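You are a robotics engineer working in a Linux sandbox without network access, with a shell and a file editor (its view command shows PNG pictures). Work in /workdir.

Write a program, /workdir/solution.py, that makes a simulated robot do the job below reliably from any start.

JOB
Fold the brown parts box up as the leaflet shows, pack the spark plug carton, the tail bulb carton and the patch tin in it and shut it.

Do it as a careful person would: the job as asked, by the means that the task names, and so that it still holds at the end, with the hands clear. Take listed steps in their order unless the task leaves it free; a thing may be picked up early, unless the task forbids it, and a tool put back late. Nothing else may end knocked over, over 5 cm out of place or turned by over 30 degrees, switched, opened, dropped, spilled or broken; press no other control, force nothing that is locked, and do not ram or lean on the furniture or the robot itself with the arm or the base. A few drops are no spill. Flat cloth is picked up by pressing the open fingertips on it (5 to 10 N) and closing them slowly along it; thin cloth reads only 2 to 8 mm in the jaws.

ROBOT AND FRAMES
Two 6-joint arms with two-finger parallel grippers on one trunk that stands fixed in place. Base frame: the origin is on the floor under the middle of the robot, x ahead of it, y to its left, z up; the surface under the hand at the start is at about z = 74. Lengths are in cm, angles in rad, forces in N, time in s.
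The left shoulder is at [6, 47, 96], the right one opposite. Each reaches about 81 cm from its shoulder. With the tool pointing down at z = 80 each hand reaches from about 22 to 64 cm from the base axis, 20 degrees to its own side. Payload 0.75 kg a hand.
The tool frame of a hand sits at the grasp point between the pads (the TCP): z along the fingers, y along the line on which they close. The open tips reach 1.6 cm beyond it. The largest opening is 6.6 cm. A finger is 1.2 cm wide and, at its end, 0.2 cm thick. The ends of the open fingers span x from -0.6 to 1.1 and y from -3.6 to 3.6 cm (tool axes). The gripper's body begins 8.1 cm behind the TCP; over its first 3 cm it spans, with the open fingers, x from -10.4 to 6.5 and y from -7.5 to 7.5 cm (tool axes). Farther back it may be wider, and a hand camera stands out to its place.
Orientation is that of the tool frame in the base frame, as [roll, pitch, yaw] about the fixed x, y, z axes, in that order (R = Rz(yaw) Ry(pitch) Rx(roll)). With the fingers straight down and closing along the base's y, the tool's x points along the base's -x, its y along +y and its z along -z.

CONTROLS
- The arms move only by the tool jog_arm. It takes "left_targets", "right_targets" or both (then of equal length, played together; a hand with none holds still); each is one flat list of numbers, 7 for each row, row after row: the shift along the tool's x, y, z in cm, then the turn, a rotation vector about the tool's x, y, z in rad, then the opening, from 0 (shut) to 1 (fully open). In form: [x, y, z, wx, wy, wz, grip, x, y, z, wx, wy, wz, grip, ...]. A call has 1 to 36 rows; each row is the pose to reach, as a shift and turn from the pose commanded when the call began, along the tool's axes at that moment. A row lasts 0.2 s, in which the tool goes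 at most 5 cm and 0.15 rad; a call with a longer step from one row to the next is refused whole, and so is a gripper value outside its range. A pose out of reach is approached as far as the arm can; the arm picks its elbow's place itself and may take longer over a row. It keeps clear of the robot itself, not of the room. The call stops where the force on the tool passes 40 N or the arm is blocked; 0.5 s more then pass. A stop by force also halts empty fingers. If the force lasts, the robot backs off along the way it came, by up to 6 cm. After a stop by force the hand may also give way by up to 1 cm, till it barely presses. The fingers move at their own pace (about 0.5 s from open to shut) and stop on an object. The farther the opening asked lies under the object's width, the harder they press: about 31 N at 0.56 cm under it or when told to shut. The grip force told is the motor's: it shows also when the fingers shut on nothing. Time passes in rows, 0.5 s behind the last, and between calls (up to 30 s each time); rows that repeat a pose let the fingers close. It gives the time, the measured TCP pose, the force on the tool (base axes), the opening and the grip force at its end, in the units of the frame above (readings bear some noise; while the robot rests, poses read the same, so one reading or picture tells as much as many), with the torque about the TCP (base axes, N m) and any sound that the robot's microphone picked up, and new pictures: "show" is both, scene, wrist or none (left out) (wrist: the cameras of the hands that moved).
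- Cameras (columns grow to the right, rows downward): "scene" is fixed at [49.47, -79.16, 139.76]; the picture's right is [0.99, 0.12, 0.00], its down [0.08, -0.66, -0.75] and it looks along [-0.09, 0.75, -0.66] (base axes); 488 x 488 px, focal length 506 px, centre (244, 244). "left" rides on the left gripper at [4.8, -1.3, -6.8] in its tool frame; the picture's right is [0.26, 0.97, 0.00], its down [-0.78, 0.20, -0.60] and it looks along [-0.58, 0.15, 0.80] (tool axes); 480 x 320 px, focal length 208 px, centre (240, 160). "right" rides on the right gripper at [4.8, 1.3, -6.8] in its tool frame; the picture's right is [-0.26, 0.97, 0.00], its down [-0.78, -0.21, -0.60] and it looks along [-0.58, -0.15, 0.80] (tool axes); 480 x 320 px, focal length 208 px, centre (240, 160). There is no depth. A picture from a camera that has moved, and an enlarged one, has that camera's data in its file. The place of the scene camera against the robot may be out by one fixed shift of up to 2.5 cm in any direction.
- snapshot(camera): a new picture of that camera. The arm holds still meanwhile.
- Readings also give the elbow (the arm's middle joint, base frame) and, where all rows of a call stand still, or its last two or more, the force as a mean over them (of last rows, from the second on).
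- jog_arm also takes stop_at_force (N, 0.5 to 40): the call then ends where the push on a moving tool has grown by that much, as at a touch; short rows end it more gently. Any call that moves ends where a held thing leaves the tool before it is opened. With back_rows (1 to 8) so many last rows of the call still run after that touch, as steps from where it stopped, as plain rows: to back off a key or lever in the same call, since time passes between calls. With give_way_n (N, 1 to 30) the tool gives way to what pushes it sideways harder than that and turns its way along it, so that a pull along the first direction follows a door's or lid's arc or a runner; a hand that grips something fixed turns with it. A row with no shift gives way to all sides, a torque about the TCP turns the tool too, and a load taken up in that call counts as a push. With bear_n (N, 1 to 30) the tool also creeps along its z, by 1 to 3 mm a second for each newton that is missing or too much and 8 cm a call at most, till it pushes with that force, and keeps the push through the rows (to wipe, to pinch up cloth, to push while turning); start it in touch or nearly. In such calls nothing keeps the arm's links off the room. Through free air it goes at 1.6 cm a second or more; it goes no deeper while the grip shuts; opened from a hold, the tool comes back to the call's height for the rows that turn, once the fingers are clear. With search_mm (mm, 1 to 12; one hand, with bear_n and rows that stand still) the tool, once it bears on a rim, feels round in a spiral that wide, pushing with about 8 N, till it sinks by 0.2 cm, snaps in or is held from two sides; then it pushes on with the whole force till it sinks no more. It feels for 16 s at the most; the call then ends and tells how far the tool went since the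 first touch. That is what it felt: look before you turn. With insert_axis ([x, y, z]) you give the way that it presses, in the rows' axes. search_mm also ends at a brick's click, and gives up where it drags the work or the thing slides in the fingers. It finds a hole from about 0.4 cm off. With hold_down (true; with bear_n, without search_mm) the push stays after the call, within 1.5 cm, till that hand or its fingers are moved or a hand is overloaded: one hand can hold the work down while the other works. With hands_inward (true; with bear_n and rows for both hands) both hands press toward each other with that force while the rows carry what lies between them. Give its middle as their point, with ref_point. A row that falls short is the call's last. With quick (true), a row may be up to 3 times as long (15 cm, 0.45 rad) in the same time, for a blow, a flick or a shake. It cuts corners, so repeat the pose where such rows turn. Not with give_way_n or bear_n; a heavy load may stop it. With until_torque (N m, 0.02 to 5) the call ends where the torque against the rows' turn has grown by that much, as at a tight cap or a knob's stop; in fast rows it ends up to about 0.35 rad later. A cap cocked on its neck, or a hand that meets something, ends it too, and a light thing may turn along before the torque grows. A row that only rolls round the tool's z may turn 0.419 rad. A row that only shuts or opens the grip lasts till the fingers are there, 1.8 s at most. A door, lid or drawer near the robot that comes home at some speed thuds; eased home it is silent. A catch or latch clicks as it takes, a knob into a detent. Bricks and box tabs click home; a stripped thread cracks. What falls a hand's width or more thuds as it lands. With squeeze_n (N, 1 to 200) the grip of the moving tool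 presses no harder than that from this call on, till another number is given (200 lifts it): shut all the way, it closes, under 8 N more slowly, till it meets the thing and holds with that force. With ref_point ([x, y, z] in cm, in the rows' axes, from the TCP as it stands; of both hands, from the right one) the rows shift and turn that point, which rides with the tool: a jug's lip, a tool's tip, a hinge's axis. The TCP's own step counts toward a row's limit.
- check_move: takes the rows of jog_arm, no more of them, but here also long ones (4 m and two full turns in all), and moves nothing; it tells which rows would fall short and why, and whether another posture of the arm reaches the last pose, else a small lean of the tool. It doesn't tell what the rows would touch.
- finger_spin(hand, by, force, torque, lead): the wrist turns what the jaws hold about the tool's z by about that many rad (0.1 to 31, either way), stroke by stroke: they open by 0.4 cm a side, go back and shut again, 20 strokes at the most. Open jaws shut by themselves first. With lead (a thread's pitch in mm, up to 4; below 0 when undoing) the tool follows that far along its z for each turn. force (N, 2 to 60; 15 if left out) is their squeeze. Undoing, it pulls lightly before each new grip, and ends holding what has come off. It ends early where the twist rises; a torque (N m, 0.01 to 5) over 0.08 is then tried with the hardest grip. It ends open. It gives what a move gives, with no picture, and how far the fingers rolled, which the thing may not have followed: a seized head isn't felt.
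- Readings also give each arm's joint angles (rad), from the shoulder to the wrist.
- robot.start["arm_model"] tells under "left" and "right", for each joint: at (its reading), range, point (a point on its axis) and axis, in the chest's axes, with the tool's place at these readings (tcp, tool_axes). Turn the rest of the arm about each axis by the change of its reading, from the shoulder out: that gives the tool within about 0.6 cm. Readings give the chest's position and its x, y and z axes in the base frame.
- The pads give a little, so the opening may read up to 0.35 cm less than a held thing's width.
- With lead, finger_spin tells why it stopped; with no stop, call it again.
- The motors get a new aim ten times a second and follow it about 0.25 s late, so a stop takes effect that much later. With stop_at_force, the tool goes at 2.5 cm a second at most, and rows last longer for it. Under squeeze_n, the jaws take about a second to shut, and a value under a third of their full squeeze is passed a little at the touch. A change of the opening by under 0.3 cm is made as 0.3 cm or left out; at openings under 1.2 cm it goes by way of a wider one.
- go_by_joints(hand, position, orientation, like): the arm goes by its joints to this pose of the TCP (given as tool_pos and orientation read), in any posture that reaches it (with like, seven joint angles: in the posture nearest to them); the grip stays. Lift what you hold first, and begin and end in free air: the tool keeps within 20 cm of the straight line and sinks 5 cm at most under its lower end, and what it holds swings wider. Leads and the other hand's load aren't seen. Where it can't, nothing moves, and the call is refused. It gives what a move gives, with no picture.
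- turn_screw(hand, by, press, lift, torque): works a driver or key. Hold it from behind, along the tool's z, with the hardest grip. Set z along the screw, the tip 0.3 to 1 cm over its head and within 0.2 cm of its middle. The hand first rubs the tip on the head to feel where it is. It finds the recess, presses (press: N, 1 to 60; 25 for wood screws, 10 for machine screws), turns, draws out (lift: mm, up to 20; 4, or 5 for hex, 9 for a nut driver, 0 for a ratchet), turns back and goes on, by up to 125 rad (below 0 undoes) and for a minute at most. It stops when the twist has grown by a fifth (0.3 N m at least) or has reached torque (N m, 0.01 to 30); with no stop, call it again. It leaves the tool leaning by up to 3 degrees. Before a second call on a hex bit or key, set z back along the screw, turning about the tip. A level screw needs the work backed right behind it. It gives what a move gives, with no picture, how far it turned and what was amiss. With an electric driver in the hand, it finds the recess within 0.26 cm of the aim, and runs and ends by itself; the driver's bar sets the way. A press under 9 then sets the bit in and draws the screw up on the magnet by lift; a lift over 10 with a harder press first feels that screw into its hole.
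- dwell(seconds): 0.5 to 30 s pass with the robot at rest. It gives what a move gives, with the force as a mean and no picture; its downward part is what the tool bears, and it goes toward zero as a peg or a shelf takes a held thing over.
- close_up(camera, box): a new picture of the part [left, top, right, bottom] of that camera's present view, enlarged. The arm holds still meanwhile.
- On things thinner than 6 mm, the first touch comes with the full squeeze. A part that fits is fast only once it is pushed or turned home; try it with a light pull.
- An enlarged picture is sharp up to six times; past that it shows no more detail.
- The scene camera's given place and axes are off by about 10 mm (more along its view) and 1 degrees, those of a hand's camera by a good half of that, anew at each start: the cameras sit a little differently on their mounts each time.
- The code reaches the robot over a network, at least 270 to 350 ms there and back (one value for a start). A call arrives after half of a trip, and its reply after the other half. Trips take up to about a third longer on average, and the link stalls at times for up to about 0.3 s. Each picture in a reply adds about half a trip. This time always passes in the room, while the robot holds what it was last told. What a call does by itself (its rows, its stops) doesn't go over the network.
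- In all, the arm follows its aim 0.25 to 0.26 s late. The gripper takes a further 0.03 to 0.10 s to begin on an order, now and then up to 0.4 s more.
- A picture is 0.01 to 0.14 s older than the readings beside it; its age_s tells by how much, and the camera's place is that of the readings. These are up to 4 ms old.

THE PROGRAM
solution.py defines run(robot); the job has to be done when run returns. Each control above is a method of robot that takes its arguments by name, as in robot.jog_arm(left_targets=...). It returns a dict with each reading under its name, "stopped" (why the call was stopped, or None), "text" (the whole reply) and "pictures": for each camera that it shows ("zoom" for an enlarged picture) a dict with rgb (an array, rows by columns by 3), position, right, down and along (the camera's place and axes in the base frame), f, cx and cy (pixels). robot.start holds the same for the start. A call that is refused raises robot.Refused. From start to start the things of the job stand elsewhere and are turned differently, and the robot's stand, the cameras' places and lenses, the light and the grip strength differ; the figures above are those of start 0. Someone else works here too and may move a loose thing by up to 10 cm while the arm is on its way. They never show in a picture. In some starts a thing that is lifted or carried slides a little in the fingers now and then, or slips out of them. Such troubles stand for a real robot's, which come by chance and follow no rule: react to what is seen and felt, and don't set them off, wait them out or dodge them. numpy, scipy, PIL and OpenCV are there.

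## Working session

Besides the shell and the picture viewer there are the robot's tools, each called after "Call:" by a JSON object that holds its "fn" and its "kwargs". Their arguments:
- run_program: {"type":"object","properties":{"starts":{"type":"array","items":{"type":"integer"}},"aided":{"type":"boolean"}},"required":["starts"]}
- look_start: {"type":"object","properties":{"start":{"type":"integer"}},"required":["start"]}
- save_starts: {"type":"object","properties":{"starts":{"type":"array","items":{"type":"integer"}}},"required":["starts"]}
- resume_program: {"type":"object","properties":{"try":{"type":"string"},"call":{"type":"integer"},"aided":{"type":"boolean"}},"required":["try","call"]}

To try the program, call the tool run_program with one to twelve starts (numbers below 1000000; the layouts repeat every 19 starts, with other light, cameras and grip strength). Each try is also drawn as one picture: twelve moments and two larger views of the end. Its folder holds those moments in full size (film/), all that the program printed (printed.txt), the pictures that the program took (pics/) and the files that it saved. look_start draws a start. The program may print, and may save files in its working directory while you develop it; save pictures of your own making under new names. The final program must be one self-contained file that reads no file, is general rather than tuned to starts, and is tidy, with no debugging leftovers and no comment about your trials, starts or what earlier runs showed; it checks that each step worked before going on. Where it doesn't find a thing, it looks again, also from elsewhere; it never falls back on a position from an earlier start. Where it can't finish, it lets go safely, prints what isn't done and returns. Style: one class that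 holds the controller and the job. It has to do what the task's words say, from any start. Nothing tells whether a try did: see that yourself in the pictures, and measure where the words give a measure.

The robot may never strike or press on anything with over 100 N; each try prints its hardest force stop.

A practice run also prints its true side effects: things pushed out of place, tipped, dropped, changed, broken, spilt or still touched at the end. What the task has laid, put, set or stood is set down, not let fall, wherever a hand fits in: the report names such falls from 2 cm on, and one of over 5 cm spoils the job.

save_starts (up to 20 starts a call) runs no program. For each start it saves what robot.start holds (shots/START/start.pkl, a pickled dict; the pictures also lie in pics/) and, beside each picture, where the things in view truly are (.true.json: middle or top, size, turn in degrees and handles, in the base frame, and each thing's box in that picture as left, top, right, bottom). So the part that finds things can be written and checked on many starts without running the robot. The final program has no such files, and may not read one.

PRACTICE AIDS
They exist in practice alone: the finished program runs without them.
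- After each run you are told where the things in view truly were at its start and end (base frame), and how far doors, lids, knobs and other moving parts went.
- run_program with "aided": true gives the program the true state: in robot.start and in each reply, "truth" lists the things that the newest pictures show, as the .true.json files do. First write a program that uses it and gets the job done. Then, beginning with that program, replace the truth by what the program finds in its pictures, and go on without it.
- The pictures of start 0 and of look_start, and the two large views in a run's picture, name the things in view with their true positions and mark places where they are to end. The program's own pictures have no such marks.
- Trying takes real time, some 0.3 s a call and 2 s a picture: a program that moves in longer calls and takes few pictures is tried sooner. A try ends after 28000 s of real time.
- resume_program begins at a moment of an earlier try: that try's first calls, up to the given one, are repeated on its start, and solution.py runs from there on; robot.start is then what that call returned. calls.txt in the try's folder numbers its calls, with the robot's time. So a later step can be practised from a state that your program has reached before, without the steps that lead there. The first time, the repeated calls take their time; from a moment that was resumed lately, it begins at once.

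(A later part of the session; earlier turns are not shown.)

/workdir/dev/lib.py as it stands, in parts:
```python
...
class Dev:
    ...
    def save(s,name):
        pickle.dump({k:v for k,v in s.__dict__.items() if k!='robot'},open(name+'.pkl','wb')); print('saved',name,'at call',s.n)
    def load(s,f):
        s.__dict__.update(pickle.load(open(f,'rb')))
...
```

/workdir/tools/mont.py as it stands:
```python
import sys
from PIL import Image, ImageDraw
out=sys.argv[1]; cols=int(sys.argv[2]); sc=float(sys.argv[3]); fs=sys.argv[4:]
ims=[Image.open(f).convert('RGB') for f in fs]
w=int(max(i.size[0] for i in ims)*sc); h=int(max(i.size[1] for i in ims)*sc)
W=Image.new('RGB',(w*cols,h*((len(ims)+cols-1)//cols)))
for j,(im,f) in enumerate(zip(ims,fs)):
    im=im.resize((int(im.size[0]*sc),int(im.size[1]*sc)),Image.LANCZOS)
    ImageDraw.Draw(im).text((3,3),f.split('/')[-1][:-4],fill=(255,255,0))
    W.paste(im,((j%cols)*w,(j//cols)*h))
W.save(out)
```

```bash
cd /workdir; cut -c1-260 runs/070_start11/printed.txt | head -20; python3 tools/mont.py pics/a.png 2 1.3 $(ls runs/070_start11/pics/*zoom.png | tail -2); grep -o "'handles': \[\[[^]]*\]\]" runs/070_start11/printed.txt; python3 -c "
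import json
t=json.load(open('shots/11/pics/000_scene.true.json'))
for x in (t if isinstance(t,list) else t['things']): print(x)
" 2>&1 | cut -c1-330 | head -30
```

```text
311 over in (4.93 -0.22 8.58) out (4.93 -0.22 8.58) w 0.0 sh 0.7 F [0 0 3] fw=89.5 top=94.3 in=84.9 bw=86.3 lid=80.3 flap=92.8 box(0.0,0.0,0.1) y178 t0
313 press in (5.19 -0.12 7.05) out (5.19 -0.12 7.05) w 0.0 sh 1.0 F [0 0 2] fw=89.5 top=94.3 in=84.9 bw=87.0 lid=86.3 flap=91.4 box(0.0,0.0,0.1) y178 t0
314 press in (5.32 -0.03 6.42) out (5.32 -0.03 6.42) w 0.0 sh 0.9 F [ 0 -1  2] fw=89.5 top=94.3 in=84.9 bw=87.2 lid=88.8 flap=90.0 box(0.0,0.0,0.1) y178 t0
315 press in (5.44 -0.16 5.57) out (5.44 -0.16 5.57) w 0.0 sh 1.1 F [0 0 2] fw=89.5 top=94.3 in=84.9 bw=87.5 lid=92.1 flap=87.5 box(0.0,-0.1,0.1) y178 t0
316 press in (5.42 -0.13 5.08) out (5.42 -0.13 5.08) w 0.0 sh 1.0 F [0 0 2] fw=89.5 top=94.3 in=84.9 bw=87.6 lid=94.0 flap=85.8 box(0.0,0.0,0.1) y178 t0
317 press in (5.55 -0.26 4.88) out (5.55 -0.26 4.88) w 0.0 sh 0.4 F [ 2 -2  4] fw=89.5 top=94.3 in=84.9 bw=87.7 lid=94.9 flap=84.8 box(0.1,-0.1,0.1) y178 t0
318 press in (5.58 -0.29 4.77) out (5.58 -0.29 4.77) w 0.0 sh 0.3 F [ 2 -3  9] fw=89.5 top=94.3 in=84.9 bw=87.9 lid=94.8 flap=84.9 box(0.1,-0.1,0.1) y178 t0
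321 free in (4.88 0.18 12.03) out (4.88 0.18 12.03) w 0.0 sh -0.0 F [ 0 -1 -2] fw=89.5 top=94.3 in=84.9 bw=87.7 lid=94.9 flap=84.8 box(0.1,-0.1,0.2) y178 t0
Rs=89.8 Ls=89.8 Rfe=89.6 Rbe=89.5 fw=89.5 top=94.3 in=84.9 bw=87.7 lid=94.9 Rw=93.3 Lw=92.9 flap=84.8 box(0.1,-0.1,0.2) y178 t0
Rs=89.8 Ls=89.8 Rfe=89.6 Rbe=89.5 fw=89.5 top=94.3 in=84.9 bw=87.7 lid=94.9 Rw=93.3 Lw=92.9 flap=84.8 box(0.1,-0.1,0.2) y178 t0
{'box': {'name': 'brown parts box', 'centre': [42.0, 1.9, 74.2], 'size': [19.3, 15.3, 0.3], 'yaw': 178.0, 'tilt': 0, 'foot_top_z': [74.0, 74.3]}, 'spark plug carton': {'name': 'spark plug carton', 'centre': [37.9, 43.3, 75.2], 'size': [8.5, 2.4, 2.4], 'yaw': -
'handles': [[33.1, 2.9, 75.4]]
'handles': [[37.2, -5.3, 76.3]]
'handles': [[37.8, 9.4, 76.3]]
'handles': [[42.3, 8.9, 75.0]]
'handles': [[42.2, 8.5, 75.1]]
'handles': [[51.1, 2.3, 75.4]]
'handles': [[46.8, 6.4, 75.8]]
'handles': [[46.6, -6.5, 75.7]]
{'name': 'brown parts box', 'centre': [44.5, 6.3, 74.1], 'size': [19.3, 15.3, 0.3], 'yaw': 180.0, 'tilt': 0, 'foot_top_z': [74.0, 74.3], 'box': [184, 197, 286, 264]}
{'name': 'spark plug carton', 'centre': [37.9, 43.3, 75.2], 'size': [8.5, 2.4, 2.4], 'yaw': -113.0, 'tilt': 0, 'foot_top_z': [74.0, 76.4]}
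{'name': 'brown parts box inside', 'top': [44.5, 6.1, 74.3], 'size': [16.6, 11.6], 'yaw': 180.0}
{'name': 'tail bulb carton', 'centre': [64.9, 19.1, 75.3], 'size': [5.8, 2.8, 2.6], 'yaw': 61.0, 'tilt': 0, 'foot_top_z': [74.0, 76.6], 'box': [295, 159, 313, 184]}
{'name': 'patch tin', 'centre': [54.6, -40.4, 75.0], 'size': [7.5, 4.6, 2.0], 'yaw': -101.0, 'tilt': 0, 'foot_top_z': [74.0, 76.0], 'box': [343, 399, 383, 452]}
{'name': 'brown parts box right lid wing', 'centre': [33.2, -13.9, 74.1], 'handles': [[31.6, -15.1, 74.1]], 'moves': 'turns', 'axis': [0.01, 1.0, 0.0], 'pivot': [35.1, -13.6, 74.1], 'now': 0.0, 'shut_open': [90.0, 0.0], 'box': [182, 286, 213, 343]}
{'name': 'brown parts box right back ear', 'centre': [32.2, -3.8, 74.1], 'handles': [[32.6, -6.0, 74.1]], 'moves': 'turns', 'axis': [-1.0, 0.01, 0.0], 'pivot': [32.1, -0.9, 74.1], 'now': 0.0, 'shut_open': [90.0, 0.0], 'box': [168, 262, 196, 289]}
{'name': 'brown parts box lid', 'centre': [44.3, -13.6, 74.1], 'moves': 'turns', 'axis': [-1.0, 0.01, 0.0], 'pivot': [44.4, -6.5, 74.1], 'now': 0.0, 'shut_open': [90.0, 0.0], 'box': [199, 266, 314, 347]}
{'name': 'brown parts box right front ear', 'centre': [32.3, 16.6, 74.1], 'handles': [[32.8, 18.9, 74.1]], 'moves': 'turns', 'axis': [1.0, -0.01, 0.0], 'pivot': [32.2, 13.7, 74.1], 'now': -0.0, 'shut_open': [90.0, 0.0], 'box': [156, 195, 174, 215]}
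{'name': 'brown parts box back wall', 'centre': [44.4, -3.9, 74.1], 'moves': 'turns', 'axis': [-1.0, 0.01, 0.0], 'pivot': [44.4, -1.4, 74.1], 'now': -0.0, 'shut_open': [90.0, 0.0], 'box': [193, 247, 293, 284]}
{'name': 'brown parts box inner wall', 'centre': [44.6, 22.3, 74.1], 'handles': [[44.6, 24.0, 74.1]], 'moves': 'turns', 'axis': [1.0, -0.01, 0.0], 'pivot': [44.6, 19.7, 74.1], 'now': -0.0, 'shut_open': [90.0, 0.0], 'box': [189, 167, 258, 189]}
{'name': 'brown parts box lid flap', 'centre': [44.3, -22.9, 74.1], 'handles': [[44.3, -24.3, 74.1]], 'moves': 'turns', 'axis': [-1.0, 0.01, 0.0], 'pivot': [44.3, -20.8, 74.1], 'now': 0.0, 'shut_open': [90.0, 0.0], 'box': [217, 326, 313, 366]}
{'name': 'brown parts box wall top', 'centre': [44.6, 19.4, 74.1], 'moves': 'turns', 'axis': [1.0, -0.01, 0.0], 'pivot': [44.6, 19.1, 74.1], 'now': -0.0, 'shut_open': [90.0, 0.0], 'box': [207, 181, 258, 191]}
{'name': 'brown parts box front wall', 'centre': [44.5, 16.5, 74.1], 'moves': 'turns', 'axis': [1.0, -0.01, 0.0], 'pivot': [44.5, 14.0, 74.1], 'now': -0.0, 'shut_open': [90.0, 0.0], 'box': [182, 182, 266, 210]}
{'name': 'brown parts box right side', 'centre': [32.3, 6.4, 74.1], 'moves': 'turns', 'axis': [0.01, 1.0, 0.0], 'pivot': [34.8, 6.4, 74.1], 'now': 0.0, 'shut_open': [90.0, 0.0], 'box': [158, 213, 192, 268]}
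{'name': 'brown parts box left lid wing', 'centre': [55.5, -14.0, 74.1], 'handles': [[57.0, -15.2, 74.1]], 'moves': 'turns', 'axis': [-0.01, -1.0, 0.0], 'pivot': [53.5, -13.7, 74.1], 'now': 0.0, 'shut_open': [90.0, 0.0], 'box': [292, 268, 332, 322]}
```

View /workdir/pics/a.png

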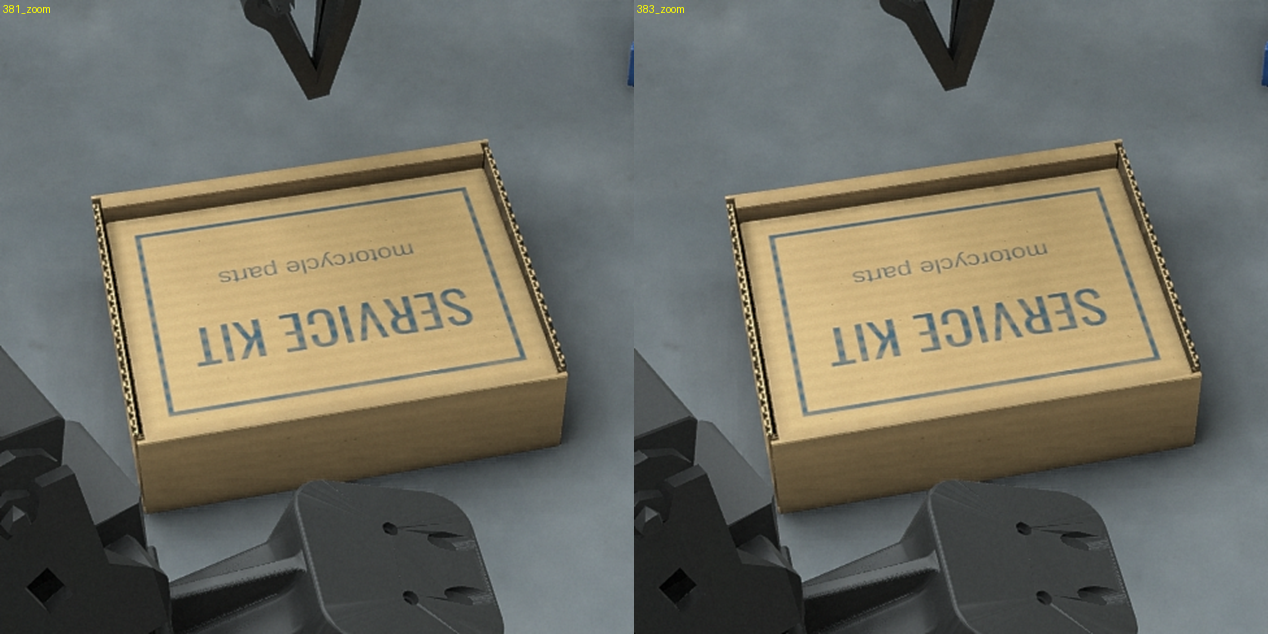

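```bash
cd /workdir; cat dev/flat.py; echo ------; cat tools/t1.py; echo -----; cat tools/t2.py; echo ------; cat dev/look.py | head -60; cat tools/mont.py
```

```text
import cv2
from scipy.optimize import least_squares
HALF=[(0,31.45),(7.57,31.45),(8.68,27.2),(9.23,27.15),(9.25,26.4),(13.47,24.8),(13.47,18.2),(12.7,16.5),(11.8,14.95),(10.6,13.85),(9.27,13.35),(9.27,12.8),(9.62,12.75),(9.62,7.3),(9.96,7.3),(9.96,13.15),(13.52,13.15),(14.52,11.2),(14.52,7.3),(14.72,7.3),(14.72,-7.4),(14.5,-7.4),(14.5,-11.3),(13.5,-13.35),(9.94,-13.35),(9.94,-7.5),(9.72,-7.5),(9.72,-12.9),(9.33,-12.9),(8.98,-18.35),(7,-18.35),(6.8,-18.68),(3.75,-18.68),(3.58,-18.35),(0,-18.35)]
SLOT=[(3.47,-6.8),(7.1,-6.8),(7.1,-7.22),(3.47,-7.22),(3.47,-6.8)][::-1]
def flat_samples(ds=.5):
    P=[];N=[];I=[]
    for k,poly in enumerate((HALF,SLOT)):
        for i,(a,b) in enumerate(zip(poly[:-1],poly[1:])):
            a,b=A(a,float),A(b,float); L=np.linalg.norm(b-a)
            if L<.9: continue
            t=(b-a)/L; n=A([-t[1],t[0]])
            for u in np.linspace(.3,L-.3,max(2,int(L/ds))):
                for m in(1,-1): P.append([*((a+t*u)*[m,1]),.3]); N.append([*(n*[m,1]),0]); I.append(k*100+i)
    return A(P),A(N),A(I)
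def cam_of(p): return A(p['position'],float),Rot.from_matrix(np.stack([p['right'],p['down'],p['along']],1)).as_matrix()
def project(p,C,R,X):
    Y=(X-C)@R; return Y[...,:2]/np.maximum(Y[...,2:],.5)*p['f']+[p['cx']-.5,p['cy']-.5],Y[...,2]
def sample(im,uv): return cv2.remap(im,uv[...,0].astype('f4'),uv[...,1].astype('f4'),cv2.INTER_LINEAR)
def fit_flat(p,C,R,radii=(30,20,12,6,4,3),prior=(2.,.1),shrink=None):
    """C,R: camera in box frame"""
    rgb=p['rgb'].astype('f4'); f=rgb[...,0]-rgb[...,2]; f=np.clip(f,0,np.percentile(f[f>30],30) if (f>30).any() else 50); top=f.max()
    dark=cv2.dilate(cv2.morphologyEx((rgb.max(2)<55).astype('u1'),cv2.MORPH_OPEN,np.ones((7,7))),np.ones((9,9))).astype('f4')
    P,N,I=flat_samples(); H,W=f.shape; x=np.zeros(6); C0,R0=C,R
    pose=lambda x:(C0+x[:3],rotv(x[3:])@R0)
    for r in radii:
        C,R=pose(x); uv,z=project(p,C,R,P); T=np.cross(N,[0,0,1.]); t=project(p,C,R,P+T*.05)[0]-uv; t/=np.linalg.norm(t,axis=1)[:,None]+1e-9
        n=np.c_[-t[:,1],t[:,0]]; n*=np.sign(((project(p,C,R,P+N*.05)[0]-uv)*n).sum(1))[:,None]
        s=np.arange(-r-1,r+1.01,.5); S=uv[:,None]+n[:,None]*s[:,None]; v=sample(f,S); g=v[:,:-4]-v[:,4:]
        k=(g*np.exp(-.5*(s[2:-2]/r)**2)).argmax(1); i=np.arange(len(k)); kk=np.clip(k[:,None]+np.arange(-2,3),0,g.shape[1]-1); w=np.maximum(g[i[:,None],kk],0)**2+1e-6
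        off=(w*s[2:-2][kk]).sum(1)/w.sum(1); e=uv+n*off[:,None]
        ok=(z>3)&(g[i,k]>.3*top)&(e[:,0]>3)&(e[:,0]<W-4)&(e[:,1]>3)&(e[:,1]<H-4)&(sample(dark,e[None])[0]<.1)
        if r>8: ok&=~np.isin(I,[12,14,24,26])&(I<100)
        def res(x):
            d=((project(p,*pose(x),P[ok])[0]-e[ok])*n[ok]).sum(1)
            return np.r_[d/(r/6),x[:3]/prior[0],x[3:]/prior[1]]
        sol=least_squares(res,x,loss='cauchy'); x=sol.x
    C,R=pose(x); d=sol.fun[:-6]*r/6
    cov=np.linalg.inv(sol.jac.T@sol.jac)
    return C,R,dict(d=d,ok=ok,I=I[ok],e=e[ok],cov=cov,P=P[ok],N=N[ok],n=n[ok])
------
exec(open('dev/lib.py').read()); exec(open('dev/flat.py').read())
from PIL import Image
out=[]
for f in sys.argv[1:]:
    st,log=pickle.load(open(f,'rb')); b=[t for t in st['truth'] if t['name']=='brown parts box'][0]
    bc=A([*b['centre'][:2],74]); bR=Rz(rad(b['yaw'])); ims=[]
    for h,c,r in log:
        if not r['pictures']: continue
        p=r['pictures'][h]; C,R=cam_of(p); C1,R1,i=fit_flat(p,bR.T@(C-bc),bR.T@R)
        C1w,R1w=bc+bR@C1,bR@R1; tp=A(r[h+'_tool_pos']); tR=Rot.from_euler('xyz',r[h+'_orientation']).as_matrix()
        dR=R1w@R.T; tp1=C1w+dR@(tp-C)
        print(h[0],joints(h,r),'dC',C1w-C,'dTCP',tp1-tp,'rot',deg(vrot(dR)).round(1),'tool',deg(tR.T@vrot(dR)).round(1),len(i['d']),np.median(abs(i['d'])).round(2),np.sqrt(np.diag(i['cov']))[:3].max().round(2))
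        out.append((f,h,joints(h,r),C,R,C1w,R1w,i,tp,tR))
        im=p['rgb'].copy()
        for u in project(p,C1,R1,flat_samples()[0])[0]: cv2.circle(im,(int(u[0]),int(u[1])),1,(255,0,0),-1)
        ims.append(im)
    Image.fromarray(np.vstack([np.hstack(ims[k:k+4]) for k in (0,4,16)])).save('pics/a.png')
pickle.dump(out,open('pics/t1.pkl','wb'))
-----
exec(open('dev/lib.py').read()); exec(open('dev/flat.py').read())
src=open('tools/fit5.py').read(); exec(src[src.index('def grav'):src.index('for f in sys')])
out=pickle.load(open('pics/t1.pkl','rb'))
for f in sorted({o[0] for o in out}):
  for h in SH:
    D=[o for o in out if o[0]==f and o[1]==h]
    for mode in (0,1,2):
        def res(x,raw=False):
            r=[]
            for _,_,q,C,R,C1,R1,i,tp,tR in D:
                g=grav(h,q); dq=x[:6]+(mode>0)*np.r_[0,x[12:16],0]*g
                P0,Q0=fk(h,q); P,Q=fk(h,q+dq); c=tR.T@(C-tp)+x[6:9]*50; Rc=rotv(x[9:12])@tR.T@R
                P=P+tp-P0; Q=Q@Q0.T@tR
                if mode>1: Q=Q@rotv(x[16:19]); P=P+Q@x[19:22]*50
                e=np.r_[P+Q@c-C1,vrot(Q@Rc@R1.T)]
                r.append(e if raw else e/(np.sqrt(np.diag(i['cov']))+[.05,.05,.05,.002,.002,.002]))
            if raw: return A(r)
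            return np.r_[np.concatenate(r),x[:6]/.05,x[6:12]/.015,x[12:16]/.05,x[16:]/.05]
        s=least_squares(res,np.zeros(22),loss='soft_l1'); x=s.x; r=res(x,True)
        if mode<2: print(f[-16:-8],h,mode,'off',deg(x[:6]),'cam',x[6:9]*50,deg(x[9:12]),'flex',x[12:16]*1000,'| rms',r[:,:3].std(0),deg(r[:,3:].std(0)))
------
def run(robot):
    d=Dev(robot); print(d.r['left_force'],d.r['left_ft_torque'],d.r['left_joint angles']); p,R=d.read('left'); d.zoom(p-[0,0,1],h=5); d.call('snapshot',camera='left'); print(d.ang())
import sys
from PIL import Image, ImageDraw
out=sys.argv[1]; cols=int(sys.argv[2]); sc=float(sys.argv[3]); fs=sys.argv[4:]
ims=[Image.open(f).convert('RGB') for f in fs]
w=int(max(i.size[0] for i in ims)*sc); h=int(max(i.size[1] for i in ims)*sc)
W=Image.new('RGB',(w*cols,h*((len(ims)+cols-1)//cols)))
for j,(im,f) in enumerate(zip(ims,fs)):
    im=im.resize((int(im.size[0]*sc),int(im.size[1]*sc)),Image.LANCZOS)
    ImageDraw.Draw(im).text((3,3),f.split('/')[-1][:-4],fill=(255,255,0))
    W.paste(im,((j%cols)*w,(j//cols)*h))
W.save(out)
```

```bash
cd /workdir; python3 tools/mont.py pics/a.png 5 0.62 $(for i in $(seq 0 18); do echo shots/$i/pics/000_scene.png; done); python3 - <<'E'
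import json,pickle
for i in range(19):
    s=pickle.load(open(f'shots/{i}/start.pkl','rb'))
    t={}
    for c in('scene','left','right'):
        j=json.load(open(f'shots/{i}/pics/000_{c}.true.json'))
        for x in (j if isinstance(j,list) else j['things']): t[x['name']]=x
    o=[f"{n[:9]} {x['centre'][0]:.0f},{x['centre'][1]:.0f} y{x['yaw']:.0f} {x['size']}" for n,x in t.items() if 'centre' in x and 'yaw' in x]
    print(i,' | '.join(o), s['pictures']['scene']['position'], round(s['pictures']['scene']['f']), s['chest position'] if 'chest position' in s else '')
print(s.keys())
E
```

```text
0 brown par 41,0 y140 [19.3, 15.3, 0.3] | spark plu 35,30 y-156 [8.5, 2.4, 2.4] | tail bulb 51,30 y-24 [5.8, 2.8, 2.6] | patch tin 48,-41 y-18 [7.5, 4.6, 2.0] [ 49.47 -79.16 139.76] 506 [-0.04, 0.0, 96.01]
1 brown par 41,-0 y144 [19.3, 15.3, 0.3] | spark plu 30,33 y-140 [8.5, 2.4, 2.4] | tail bulb 44,29 y157 [5.8, 2.8, 2.6] | patch tin 42,-43 y-33 [7.5, 4.6, 2.0] [ 31.05 -78.93 149.15] 486 [0.01, -0.02, 95.99]
2 brown par 46,2 y13 [19.3, 15.3, 0.3] | spark plu 28,34 y90 [8.5, 2.4, 2.4] | tail bulb 46,44 y-152 [5.8, 2.8, 2.6] | patch tin 27,-22 y177 [7.5, 4.6, 2.0] [ -8.43 -20.26 157.86] 399 [0.01, -0.01, 95.99]
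3 brown par 45,3 y-168 [19.3, 15.3, 0.3] | spark plu 37,37 y-154 [8.5, 2.4, 2.4] | tail bulb 47,32 y-95 [5.8, 2.8, 2.6] | patch tin 31,-24 y3 [7.5, 4.6, 2.0] [ 22.45 -62.11 147.91] 465 [0.02, 0.03, 95.99]
4 brown par 47,9 y155 [19.3, 15.3, 0.3] | spark plu 34,35 y39 [8.5, 2.4, 2.4] | tail bulb 43,35 y-34 [5.8, 2.8, 2.6] | patch tin 55,-28 y-180 [7.5, 4.6, 2.0] [ 17.68 -62.9  143.46] 476 [-0.01, -0.0, 96.0]
5 brown par 45,17 y150 [19.3, 15.3, 0.3] | spark plu 29,37 y-131 [8.5, 2.4, 2.4] | tail bulb 54,43 y-140 [5.8, 2.8, 2.6] | patch tin 48,-30 y-14 [7.5, 4.6, 2.0] [ 31.73 -68.38 137.16] 482 [0.01, 0.0, 96.01]
6 brown par 47,9 y149 [19.3, 15.3, 0.3] | spark plu 38,33 y68 [8.5, 2.4, 2.4] | tail bulb 58,36 y88 [5.8, 2.8, 2.6] | patch tin 50,-29 y-137 [7.5, 4.6, 2.0] [-28.43 -81.29 207.52] 670 [0.0, 0.01, 96.01]
7 brown par 39,11 y-149 [19.3, 15.3, 0.3] | spark plu 33,52 y81 [8.5, 2.4, 2.4] | tail bulb 59,39 y76 [5.8, 2.8, 2.6] | patch tin 42,-25 y-12 [7.5, 4.6, 2.0] [ 27.57  79.17 157.98] 460 [-0.01, 0.02, 95.99]
8 brown par 41,-2 y-157 [19.3, 15.3, 0.3] | spark plu 38,39 y15 [8.5, 2.4, 2.4] | tail bulb 48,28 y-175 [5.8, 2.8, 2.6] | patch tin 49,-42 y65 [7.5, 4.6, 2.0] [ 36.57 -55.94 165.75] 416 [-0.0, -0.01, 96.0]
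9 brown par 44,6 y-172 [19.3, 15.3, 0.3] | spark plu 57,32 y135 [8.5, 2.4, 2.4] | tail bulb 42,47 y47 [5.8, 2.8, 2.6] | patch tin 43,-36 y-130 [7.5, 4.6, 2.0] [ 38.9   81.21 137.27] 462 [0.0, 0.01, 95.99]
10 brown par 44,-3 y15 [19.3, 15.3, 0.3] | spark plu 59,29 y5 [8.5, 2.4, 2.4] | tail bulb 41,37 y-39 [5.8, 2.8, 2.6] | patch tin 53,-36 y39 [7.5, 4.6, 2.0] [ 43.45  56.65 155.41] 430 [0.0, -0.01, 96.0]
11 brown par 44,6 y180 [19.3, 15.3, 0.3] | spark plu 38,43 y-113 [8.5, 2.4, 2.4] | tail bulb 65,19 y61 [5.8, 2.8, 2.6] | patch tin 55,-40 y-101 [7.5, 4.6, 2.0] [ 28.66 -67.12 153.94] 511 [0.0, 0.01, 95.99]
12 brown par 42,-6 y8 [19.3, 15.3, 0.3] | spark plu 27,34 y-8 [8.5, 2.4, 2.4] | tail bulb 54,29 y81 [5.8, 2.8, 2.6] | patch tin 34,-42 y3 [7.5, 4.6, 2.0] [-27.87  72.13 227.06] 670 [-0.02, -0.0, 95.99]
13 brown par 45,20 y152 [19.3, 15.3, 0.3] | spark plu 54,46 y87 [8.5, 2.4, 2.4] | tail bulb 40,43 y-116 [5.8, 2.8, 2.6] | patch tin 43,-30 y-143 [7.5, 4.6, 2.0] [-14.03 139.27 171.7 ] 670 [0.01, -0.0, 96.0]
14 brown par 41,-0 y28 [19.3, 15.3, 0.3] | spark plu 40,37 y-7 [8.5, 2.4, 2.4] | tail bulb 52,31 y-46 [5.8, 2.8, 2.6] | patch tin 48,-29 y89 [7.5, 4.6, 2.0] [ 39.67 -61.86 143.57] 489 [-0.01, 0.0, 96.0]
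15 brown par 40,0 y-163 [19.3, 15.3, 0.3] | spark plu 39,39 y155 [8.5, 2.4, 2.4] | tail bulb 36,29 y108 [5.8, 2.8, 2.6] | patch tin 30,-38 y158 [7.5, 4.6, 2.0] [ 30.82 -85.74 136.72] 628 [0.0, 0.01, 95.99]
16 brown par 44,13 y140 [19.3, 15.3, 0.3] | spark plu 66,32 y-155 [8.5, 2.4, 2.4] | tail bulb 61,39 y-46 [5.8, 2.8, 2.6] | patch tin 58,-23 y128 [7.5, 4.6, 2.0] [ 12.66  97.75 156.46] 670 [0.0, 0.0, 95.99]
17 brown par 40,4 y-160 [19.3, 15.3, 0.3] | spark plu 32,31 y96 [8.5, 2.4, 2.4] | tail bulb 47,35 y-47 [5.8, 2.8, 2.6] | patch tin 34,-31 y126 [7.5, 4.6, 2.0] [ 24.41 -71.98 138.28] 522 [0.0, -0.02, 96.0]
18 brown par 46,21 y167 [19.3, 15.3, 0.3] | spark plu 70,34 y-106 [8.5, 2.4, 2.4] | tail bulb 51,46 y-37 [5.8, 2.8, 2.6] | patch tin 47,-32 y-114 [7.5, 4.6, 2.0] [ 16.51 -56.57 148.63] 498 [0.0, 0.0, 96.02]
dict_keys(['stopped', 'text', 'clock', 'left_tool_pos', 'left_orientation', 'left_force', 'left_ft_torque', 'left_width', 'left_finger_force', 'left_joint angles', 'left_elbow', 'right_tool_pos', 'right_orientation', 'right_force', 'right_ft_torque', 'right_width', 'right_finger_force', 'right_joint angles', 'right_elbow', 'chest position', 'chest axes', 'pictures', 'arm_model'])
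```

View /workdir/pics/a.png

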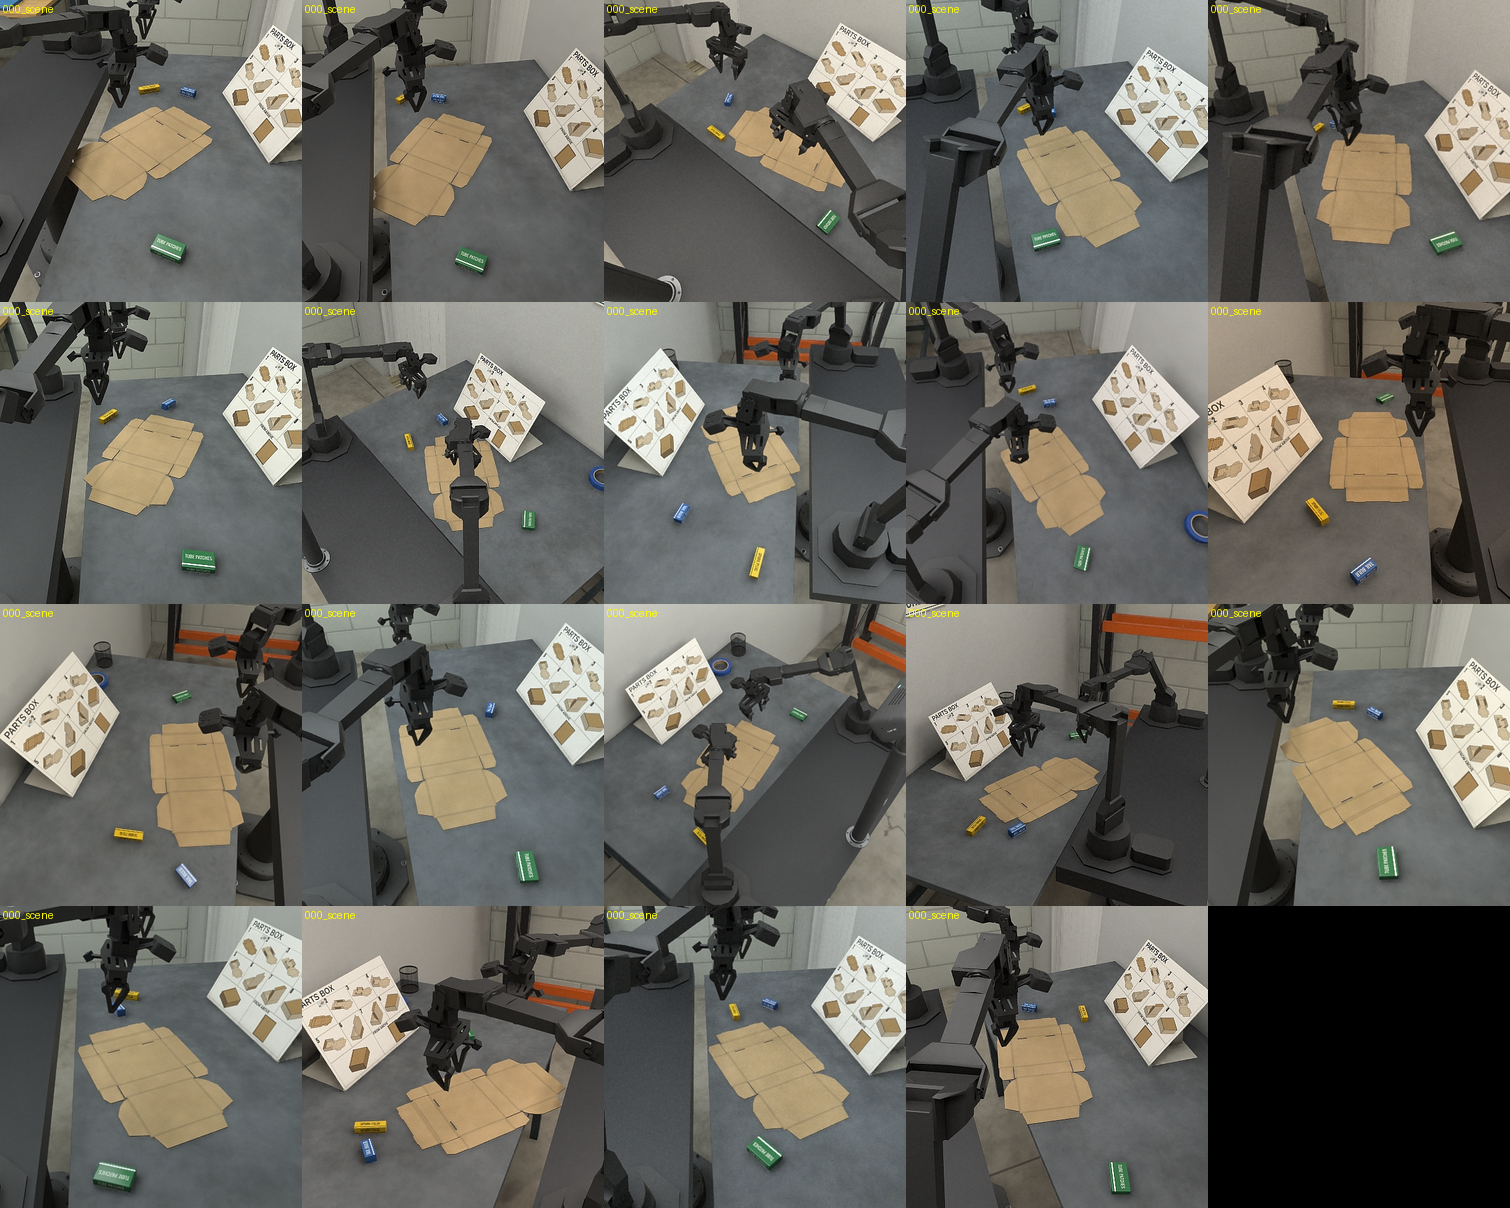

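```bash
cd /workdir; cat > tools/top.py <<'E'
import pickle,numpy as np,cv2
from PIL import Image
ims=[]
S=2.6
for i in range(19):
    s=pickle.load(open(f'shots/{i}/start.pkl','rb')); p=s['pictures']['scene']
    ys=np.arange(70,-70,-1/S); xs=np.arange(95,10,-1/S); Y,X=np.meshgrid(ys,xs)
    d=np.stack([X,Y,74+0*X],-1)-p['position']; z=d@p['along']
    im=cv2.remap(p['rgb'],(p['cx']+p['f']*(d@p['right'])/z).astype('f4'),(p['cy']+p['f']*(d@p['down'])/z).astype('f4'),cv2.INTER_LINEAR)
    im=(255*(im/255.)**.7).astype('u1')
    for x in(27,60): cv2.line(im,(0,int((95-x)*S)),(1000,int((95-x)*S)),(255,0,0),1)
    for y in(-50,0,50): cv2.line(im,(int((70-y)*S),0),(int((70-y)*S),1000),(255,0,0),1)
    cv2.putText(im,str(i),(3,14),0,.5,(255,255,0)); ims.append(im)
ims.append(im*0)
Image.fromarray(np.vstack([np.hstack(ims[k:k+4]) for k in range(0,20,4)])).save('pics/a.png')
E
python3 tools/top.py
```

```text
(no output)
```

View /workdir/pics/a.png

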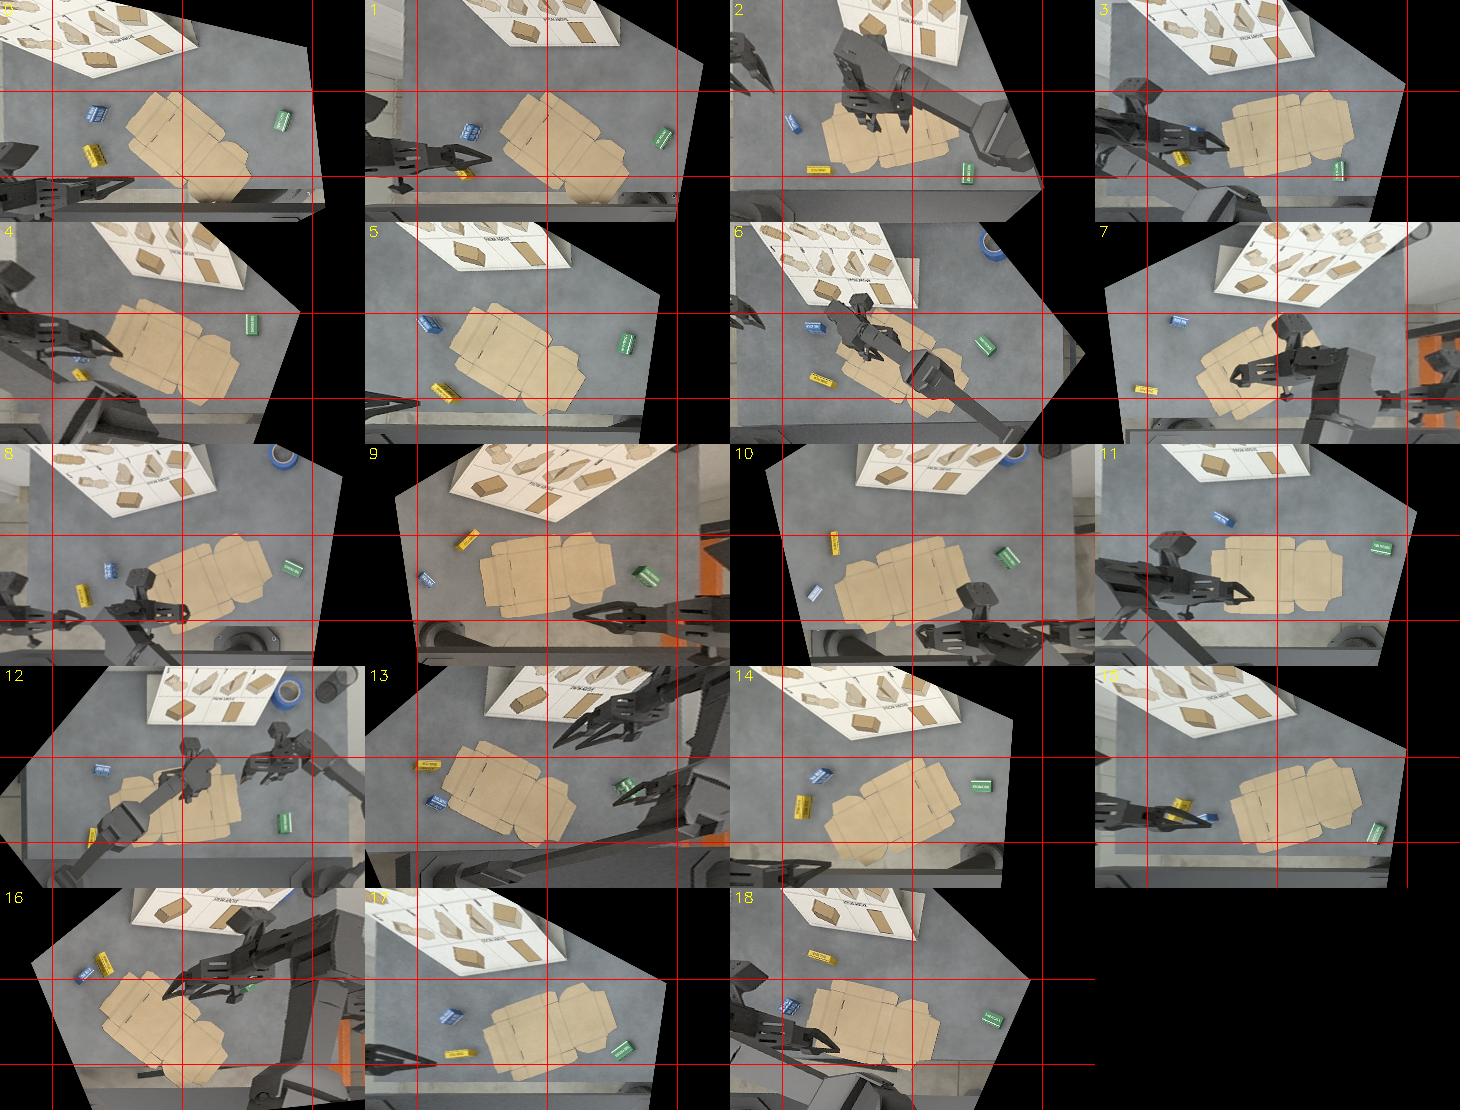

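```bash
cd /workdir; python3 tools/t2.py; ls runs/*/*.pkl | head -40; grep -l "log" dev/e*.py; cat dev/e3.py; cat tools/t3.py | head -50
```

```text
_start11 left 0 off [ 1.97 -0.22 -0.39 -4.64  1.66  3.61] cam [ 0.44 -0.18 -0.35] [ 0.66 -0.08  0.19] flex [0. 0. 0. 0.] | rms [0.14 0.12 0.12] [0.2  0.24 0.12]
_start11 left 1 off [ 1.98 -0.66 -0.22 -4.66  1.76  3.61] cam [ 0.43 -0.17 -0.31] [ 0.62 -0.09  0.19] flex [ 0.75 -0.7   4.6  -6.44] | rms [0.13 0.12 0.12] [0.16 0.25 0.12]
_start11 right 0 off [-1.4   0.86 -1.45  1.56  2.98 -3.36] cam [-0.14  0.19 -0.3 ] [ 0.3  -0.22 -0.26] flex [0. 0. 0. 0.] | rms [0.19 0.22 0.12] [0.38 0.21 0.22]
_start11 right 1 off [-1.4   1.76 -3.01  1.58  3.01 -3.41] cam [-0.11  0.2  -0.42] [ 0.35 -0.18 -0.25] flex [ -1.42   6.56 -16.01 -17.  ] | rms [0.16 0.23 0.07] [0.47 0.17 0.17]
1_start9 left 0 off [ 0.32  0.52 -0.9  -0.02  1.63  3.38] cam [0.3  0.21 0.39] [ 0.29 -0.04  0.12] flex [0. 0. 0. 0.] | rms [0.07 0.13 0.06] [0.21 0.19 0.1 ]
1_start9 left 1 off [ 0.31  1.08 -1.52 -0.02  1.59  3.4 ] cam [0.29 0.2  0.33] [ 0.3  -0.05  0.12] flex [-0.95  2.92 -1.41 -4.78] | rms [0.07 0.14 0.05] [0.21 0.18 0.09]
1_start9 right 0 off [-0.37 -1.06  1.99  2.85 -3.67 -0.78] cam [-0.12  0.07  0.16] [-0.24 -0.38 -0.06] flex [0. 0. 0. 0.] | rms [0.11 0.22 0.13] [0.2  0.25 0.16]
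1_start9 right 1 off [-0.38 -2.03  1.43  2.89 -3.67 -0.79] cam [-0.15  0.06  0.24] [-0.17 -0.37 -0.05] flex [1.59 3.01 6.09 8.61] | rms [0.1  0.21 0.09] [0.26 0.27 0.14]
runs/006_start11/log.pkl
runs/009_start18/log.pkl
runs/011_start11/log.pkl
runs/011_start9/log.pkl
runs/012_start11/log.pkl
runs/030_start11/sides.pkl
runs/032_start11/sides.pkl
runs/033_start11/sides.pkl
runs/035_start11/log.pkl
runs/040_start11/sides.pkl
runs/043_start11/sides.pkl
runs/044_start11/ears.pkl
runs/046_start11/ears.pkl
runs/047_start11/free.pkl
runs/047_start11/raised.pkl
runs/048_start11/free.pkl
runs/048_start11/raised.pkl
runs/049_start11/front.pkl
runs/049_start11/rolled.pkl
runs/050_start11/cap.pkl
runs/051_start11/ears.pkl
runs/051_start11/sides.pkl
runs/052_start11/free.pkl
runs/052_start11/front.pkl
runs/052_start11/peeled.pkl
runs/053_start11/free.pkl
runs/053_start11/front.pkl
runs/054_start11/front.pkl
runs/054_start11/half.pkl
runs/055_start11/pinched.pkl
runs/056_start11/front.pkl
runs/060_start11/flap.pkl
runs/060_start11/wings.pkl
runs/062_start11/half.pkl
runs/062_start11/open.pkl
runs/063_start11/backed.pkl
runs/064_start11/in.pkl
runs/068_start11/backed.pkl
runs/068_start11/in.pkl
runs/069_start11/pressed.pkl
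dev/e12.py
dev/e2.py
dev/e4.py
dev/e5.py
dev/e6.py
def run(robot):
    d=Dev(robot); N=None
    RL=tool_R(-80,45)
    RR=frame([np.sin(rad(7)),0.15,-np.cos(rad(7))],[-1,0,0]); loc=(.35,3.3,1.65)
    d.go(left=d.tip('left',[((0,1,1.5),RL,0)],dry=True),right=d.tip('right',[((15.8,1,14),RR,1),((15.4,1,1.5),)],loc,dry=True))
    d.settle('left','right')
    d.tip('left',[((0,1,.5),),((0,1,.4),N,N,(0,0,-15)),((0,1,.4),N,N,(2,0,-15))],step=1)
    d.tip('right',[((15.2,1,.2),),((15.2,1,0),N,N,(0,0,-3)),((14.6,1,0),)],step=1)
    def arc(a,F,dz=0,rep=True):
        c,s=np.cos(rad(a)),np.sin(rad(a)); r=4.85
        return ((9.65+r*c+.15*s,1,r*s+dz),N,N,(-F,0,0))
    def go(w,tag):
        d.tip('right',w,step=.5,rest=2); d.rep('right',f"{tag} {d.waist('right'):.1f}")
    go([((14.6,1,0),N,N,(-7,0,-3))],0); go([arc(0,7,0)],0)
    for a in range(4,33,4):
        go([arc(a,7 if a<30 else 7-(a-30)/8,.4)],a)
    go([arc(32,0,.4),((16,1,3),)],'off')
    d.tip('left',[((0,1,.5),N,N,(0,0,0)),((0,1,1.5),),((-2,-3,1.5),)]); d.fix()
    d.tip('left',[((-2,-3,.5),),((-2,-3,.4),N,N,(0,0,-12))],step=1)
    RR=frame([np.sin(rad(30)),0.35,-np.cos(rad(30))],[-1,0,0])
    d.tip('right',[((16,3,3),RR),((16,3,.5),)]); d.settle('right'); d.rep('right')
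    for a in (20,40,60,75,90,105,120,135,150):
        c,s=np.cos(rad(a)),np.sin(rad(a)); r=4.0
        w=((9.65+r*c+.15*s,3,r*s-.15*c),N,N,(-1.5,0,0))
        go([w],a)
        if a>30:
            d.tip('right',[((9.65+r*np.cos(rad(a-40))+.5,3,max(.5,r*np.sin(rad(a-40))-.3)),N,N,(0,0,0))],step=1); d.rep('right','released')
            d.tip('right',[w],step=1)
    d.zoom(d.B(10,1,1),h=14)
    d.tip('right',[((13,3,4),N,N,(0,0,0))],step=1); d.rep('right','released')
    d.call('dwell',seconds=30); d.rep('right'); d.zoom(d.B(10,1,1),h=14)
exec(open('dev/lib.py').read()); exec(open('dev/flat.py').read())
st,log=pickle.load(open('runs/011_start11/log.pkl','rb'))
for h in SH:
    p=st['pictures'][h]; C,R=cam_of(p); tp=A(st[h+'_tool_pos']); tR=Rot.from_euler('xyz',st[h+'_orientation']).as_matrix()
    print(h,tR.T@(C-tp),np.round(tR.T@R,4).tolist(),p['f'])
    if h=='left': c=tR.T@(C-tp); Rc=tR.T@R
obs=[(-1,6.6,0,(230.5,120),(480,320)),(-1,6.6,1,(225,197),(480,320)),(-1,3.3,0,(375.5,154),(480,320)),(-1,3.3,1,(362.5,227),(480,320)),(1,6.6,0,(291,128),(0,200)),(1,6.6,1,(256.5,190),(0,200)),(1,3.3,0,(165,98),(0,200)),(1,3.3,1,(136.5,164),(0,200))]
c1=c+[0.44,-0.18,-0.35]; R1=rotv(rad([.66,-.08,.19]))@Rc
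def res(x):
    r=[]
    for s,w,k,uv,cc in obs:
        Y=(A([x[k],s*(w/2+x[4])+x[3],x[2]])-c1)@R1; r+=list(Y[:2]/Y[2]*833.6+cc-uv)
    return r
s=least_squares(res,[.8,-.2,1.6,0,0]); print(s.x,s.fun)
```

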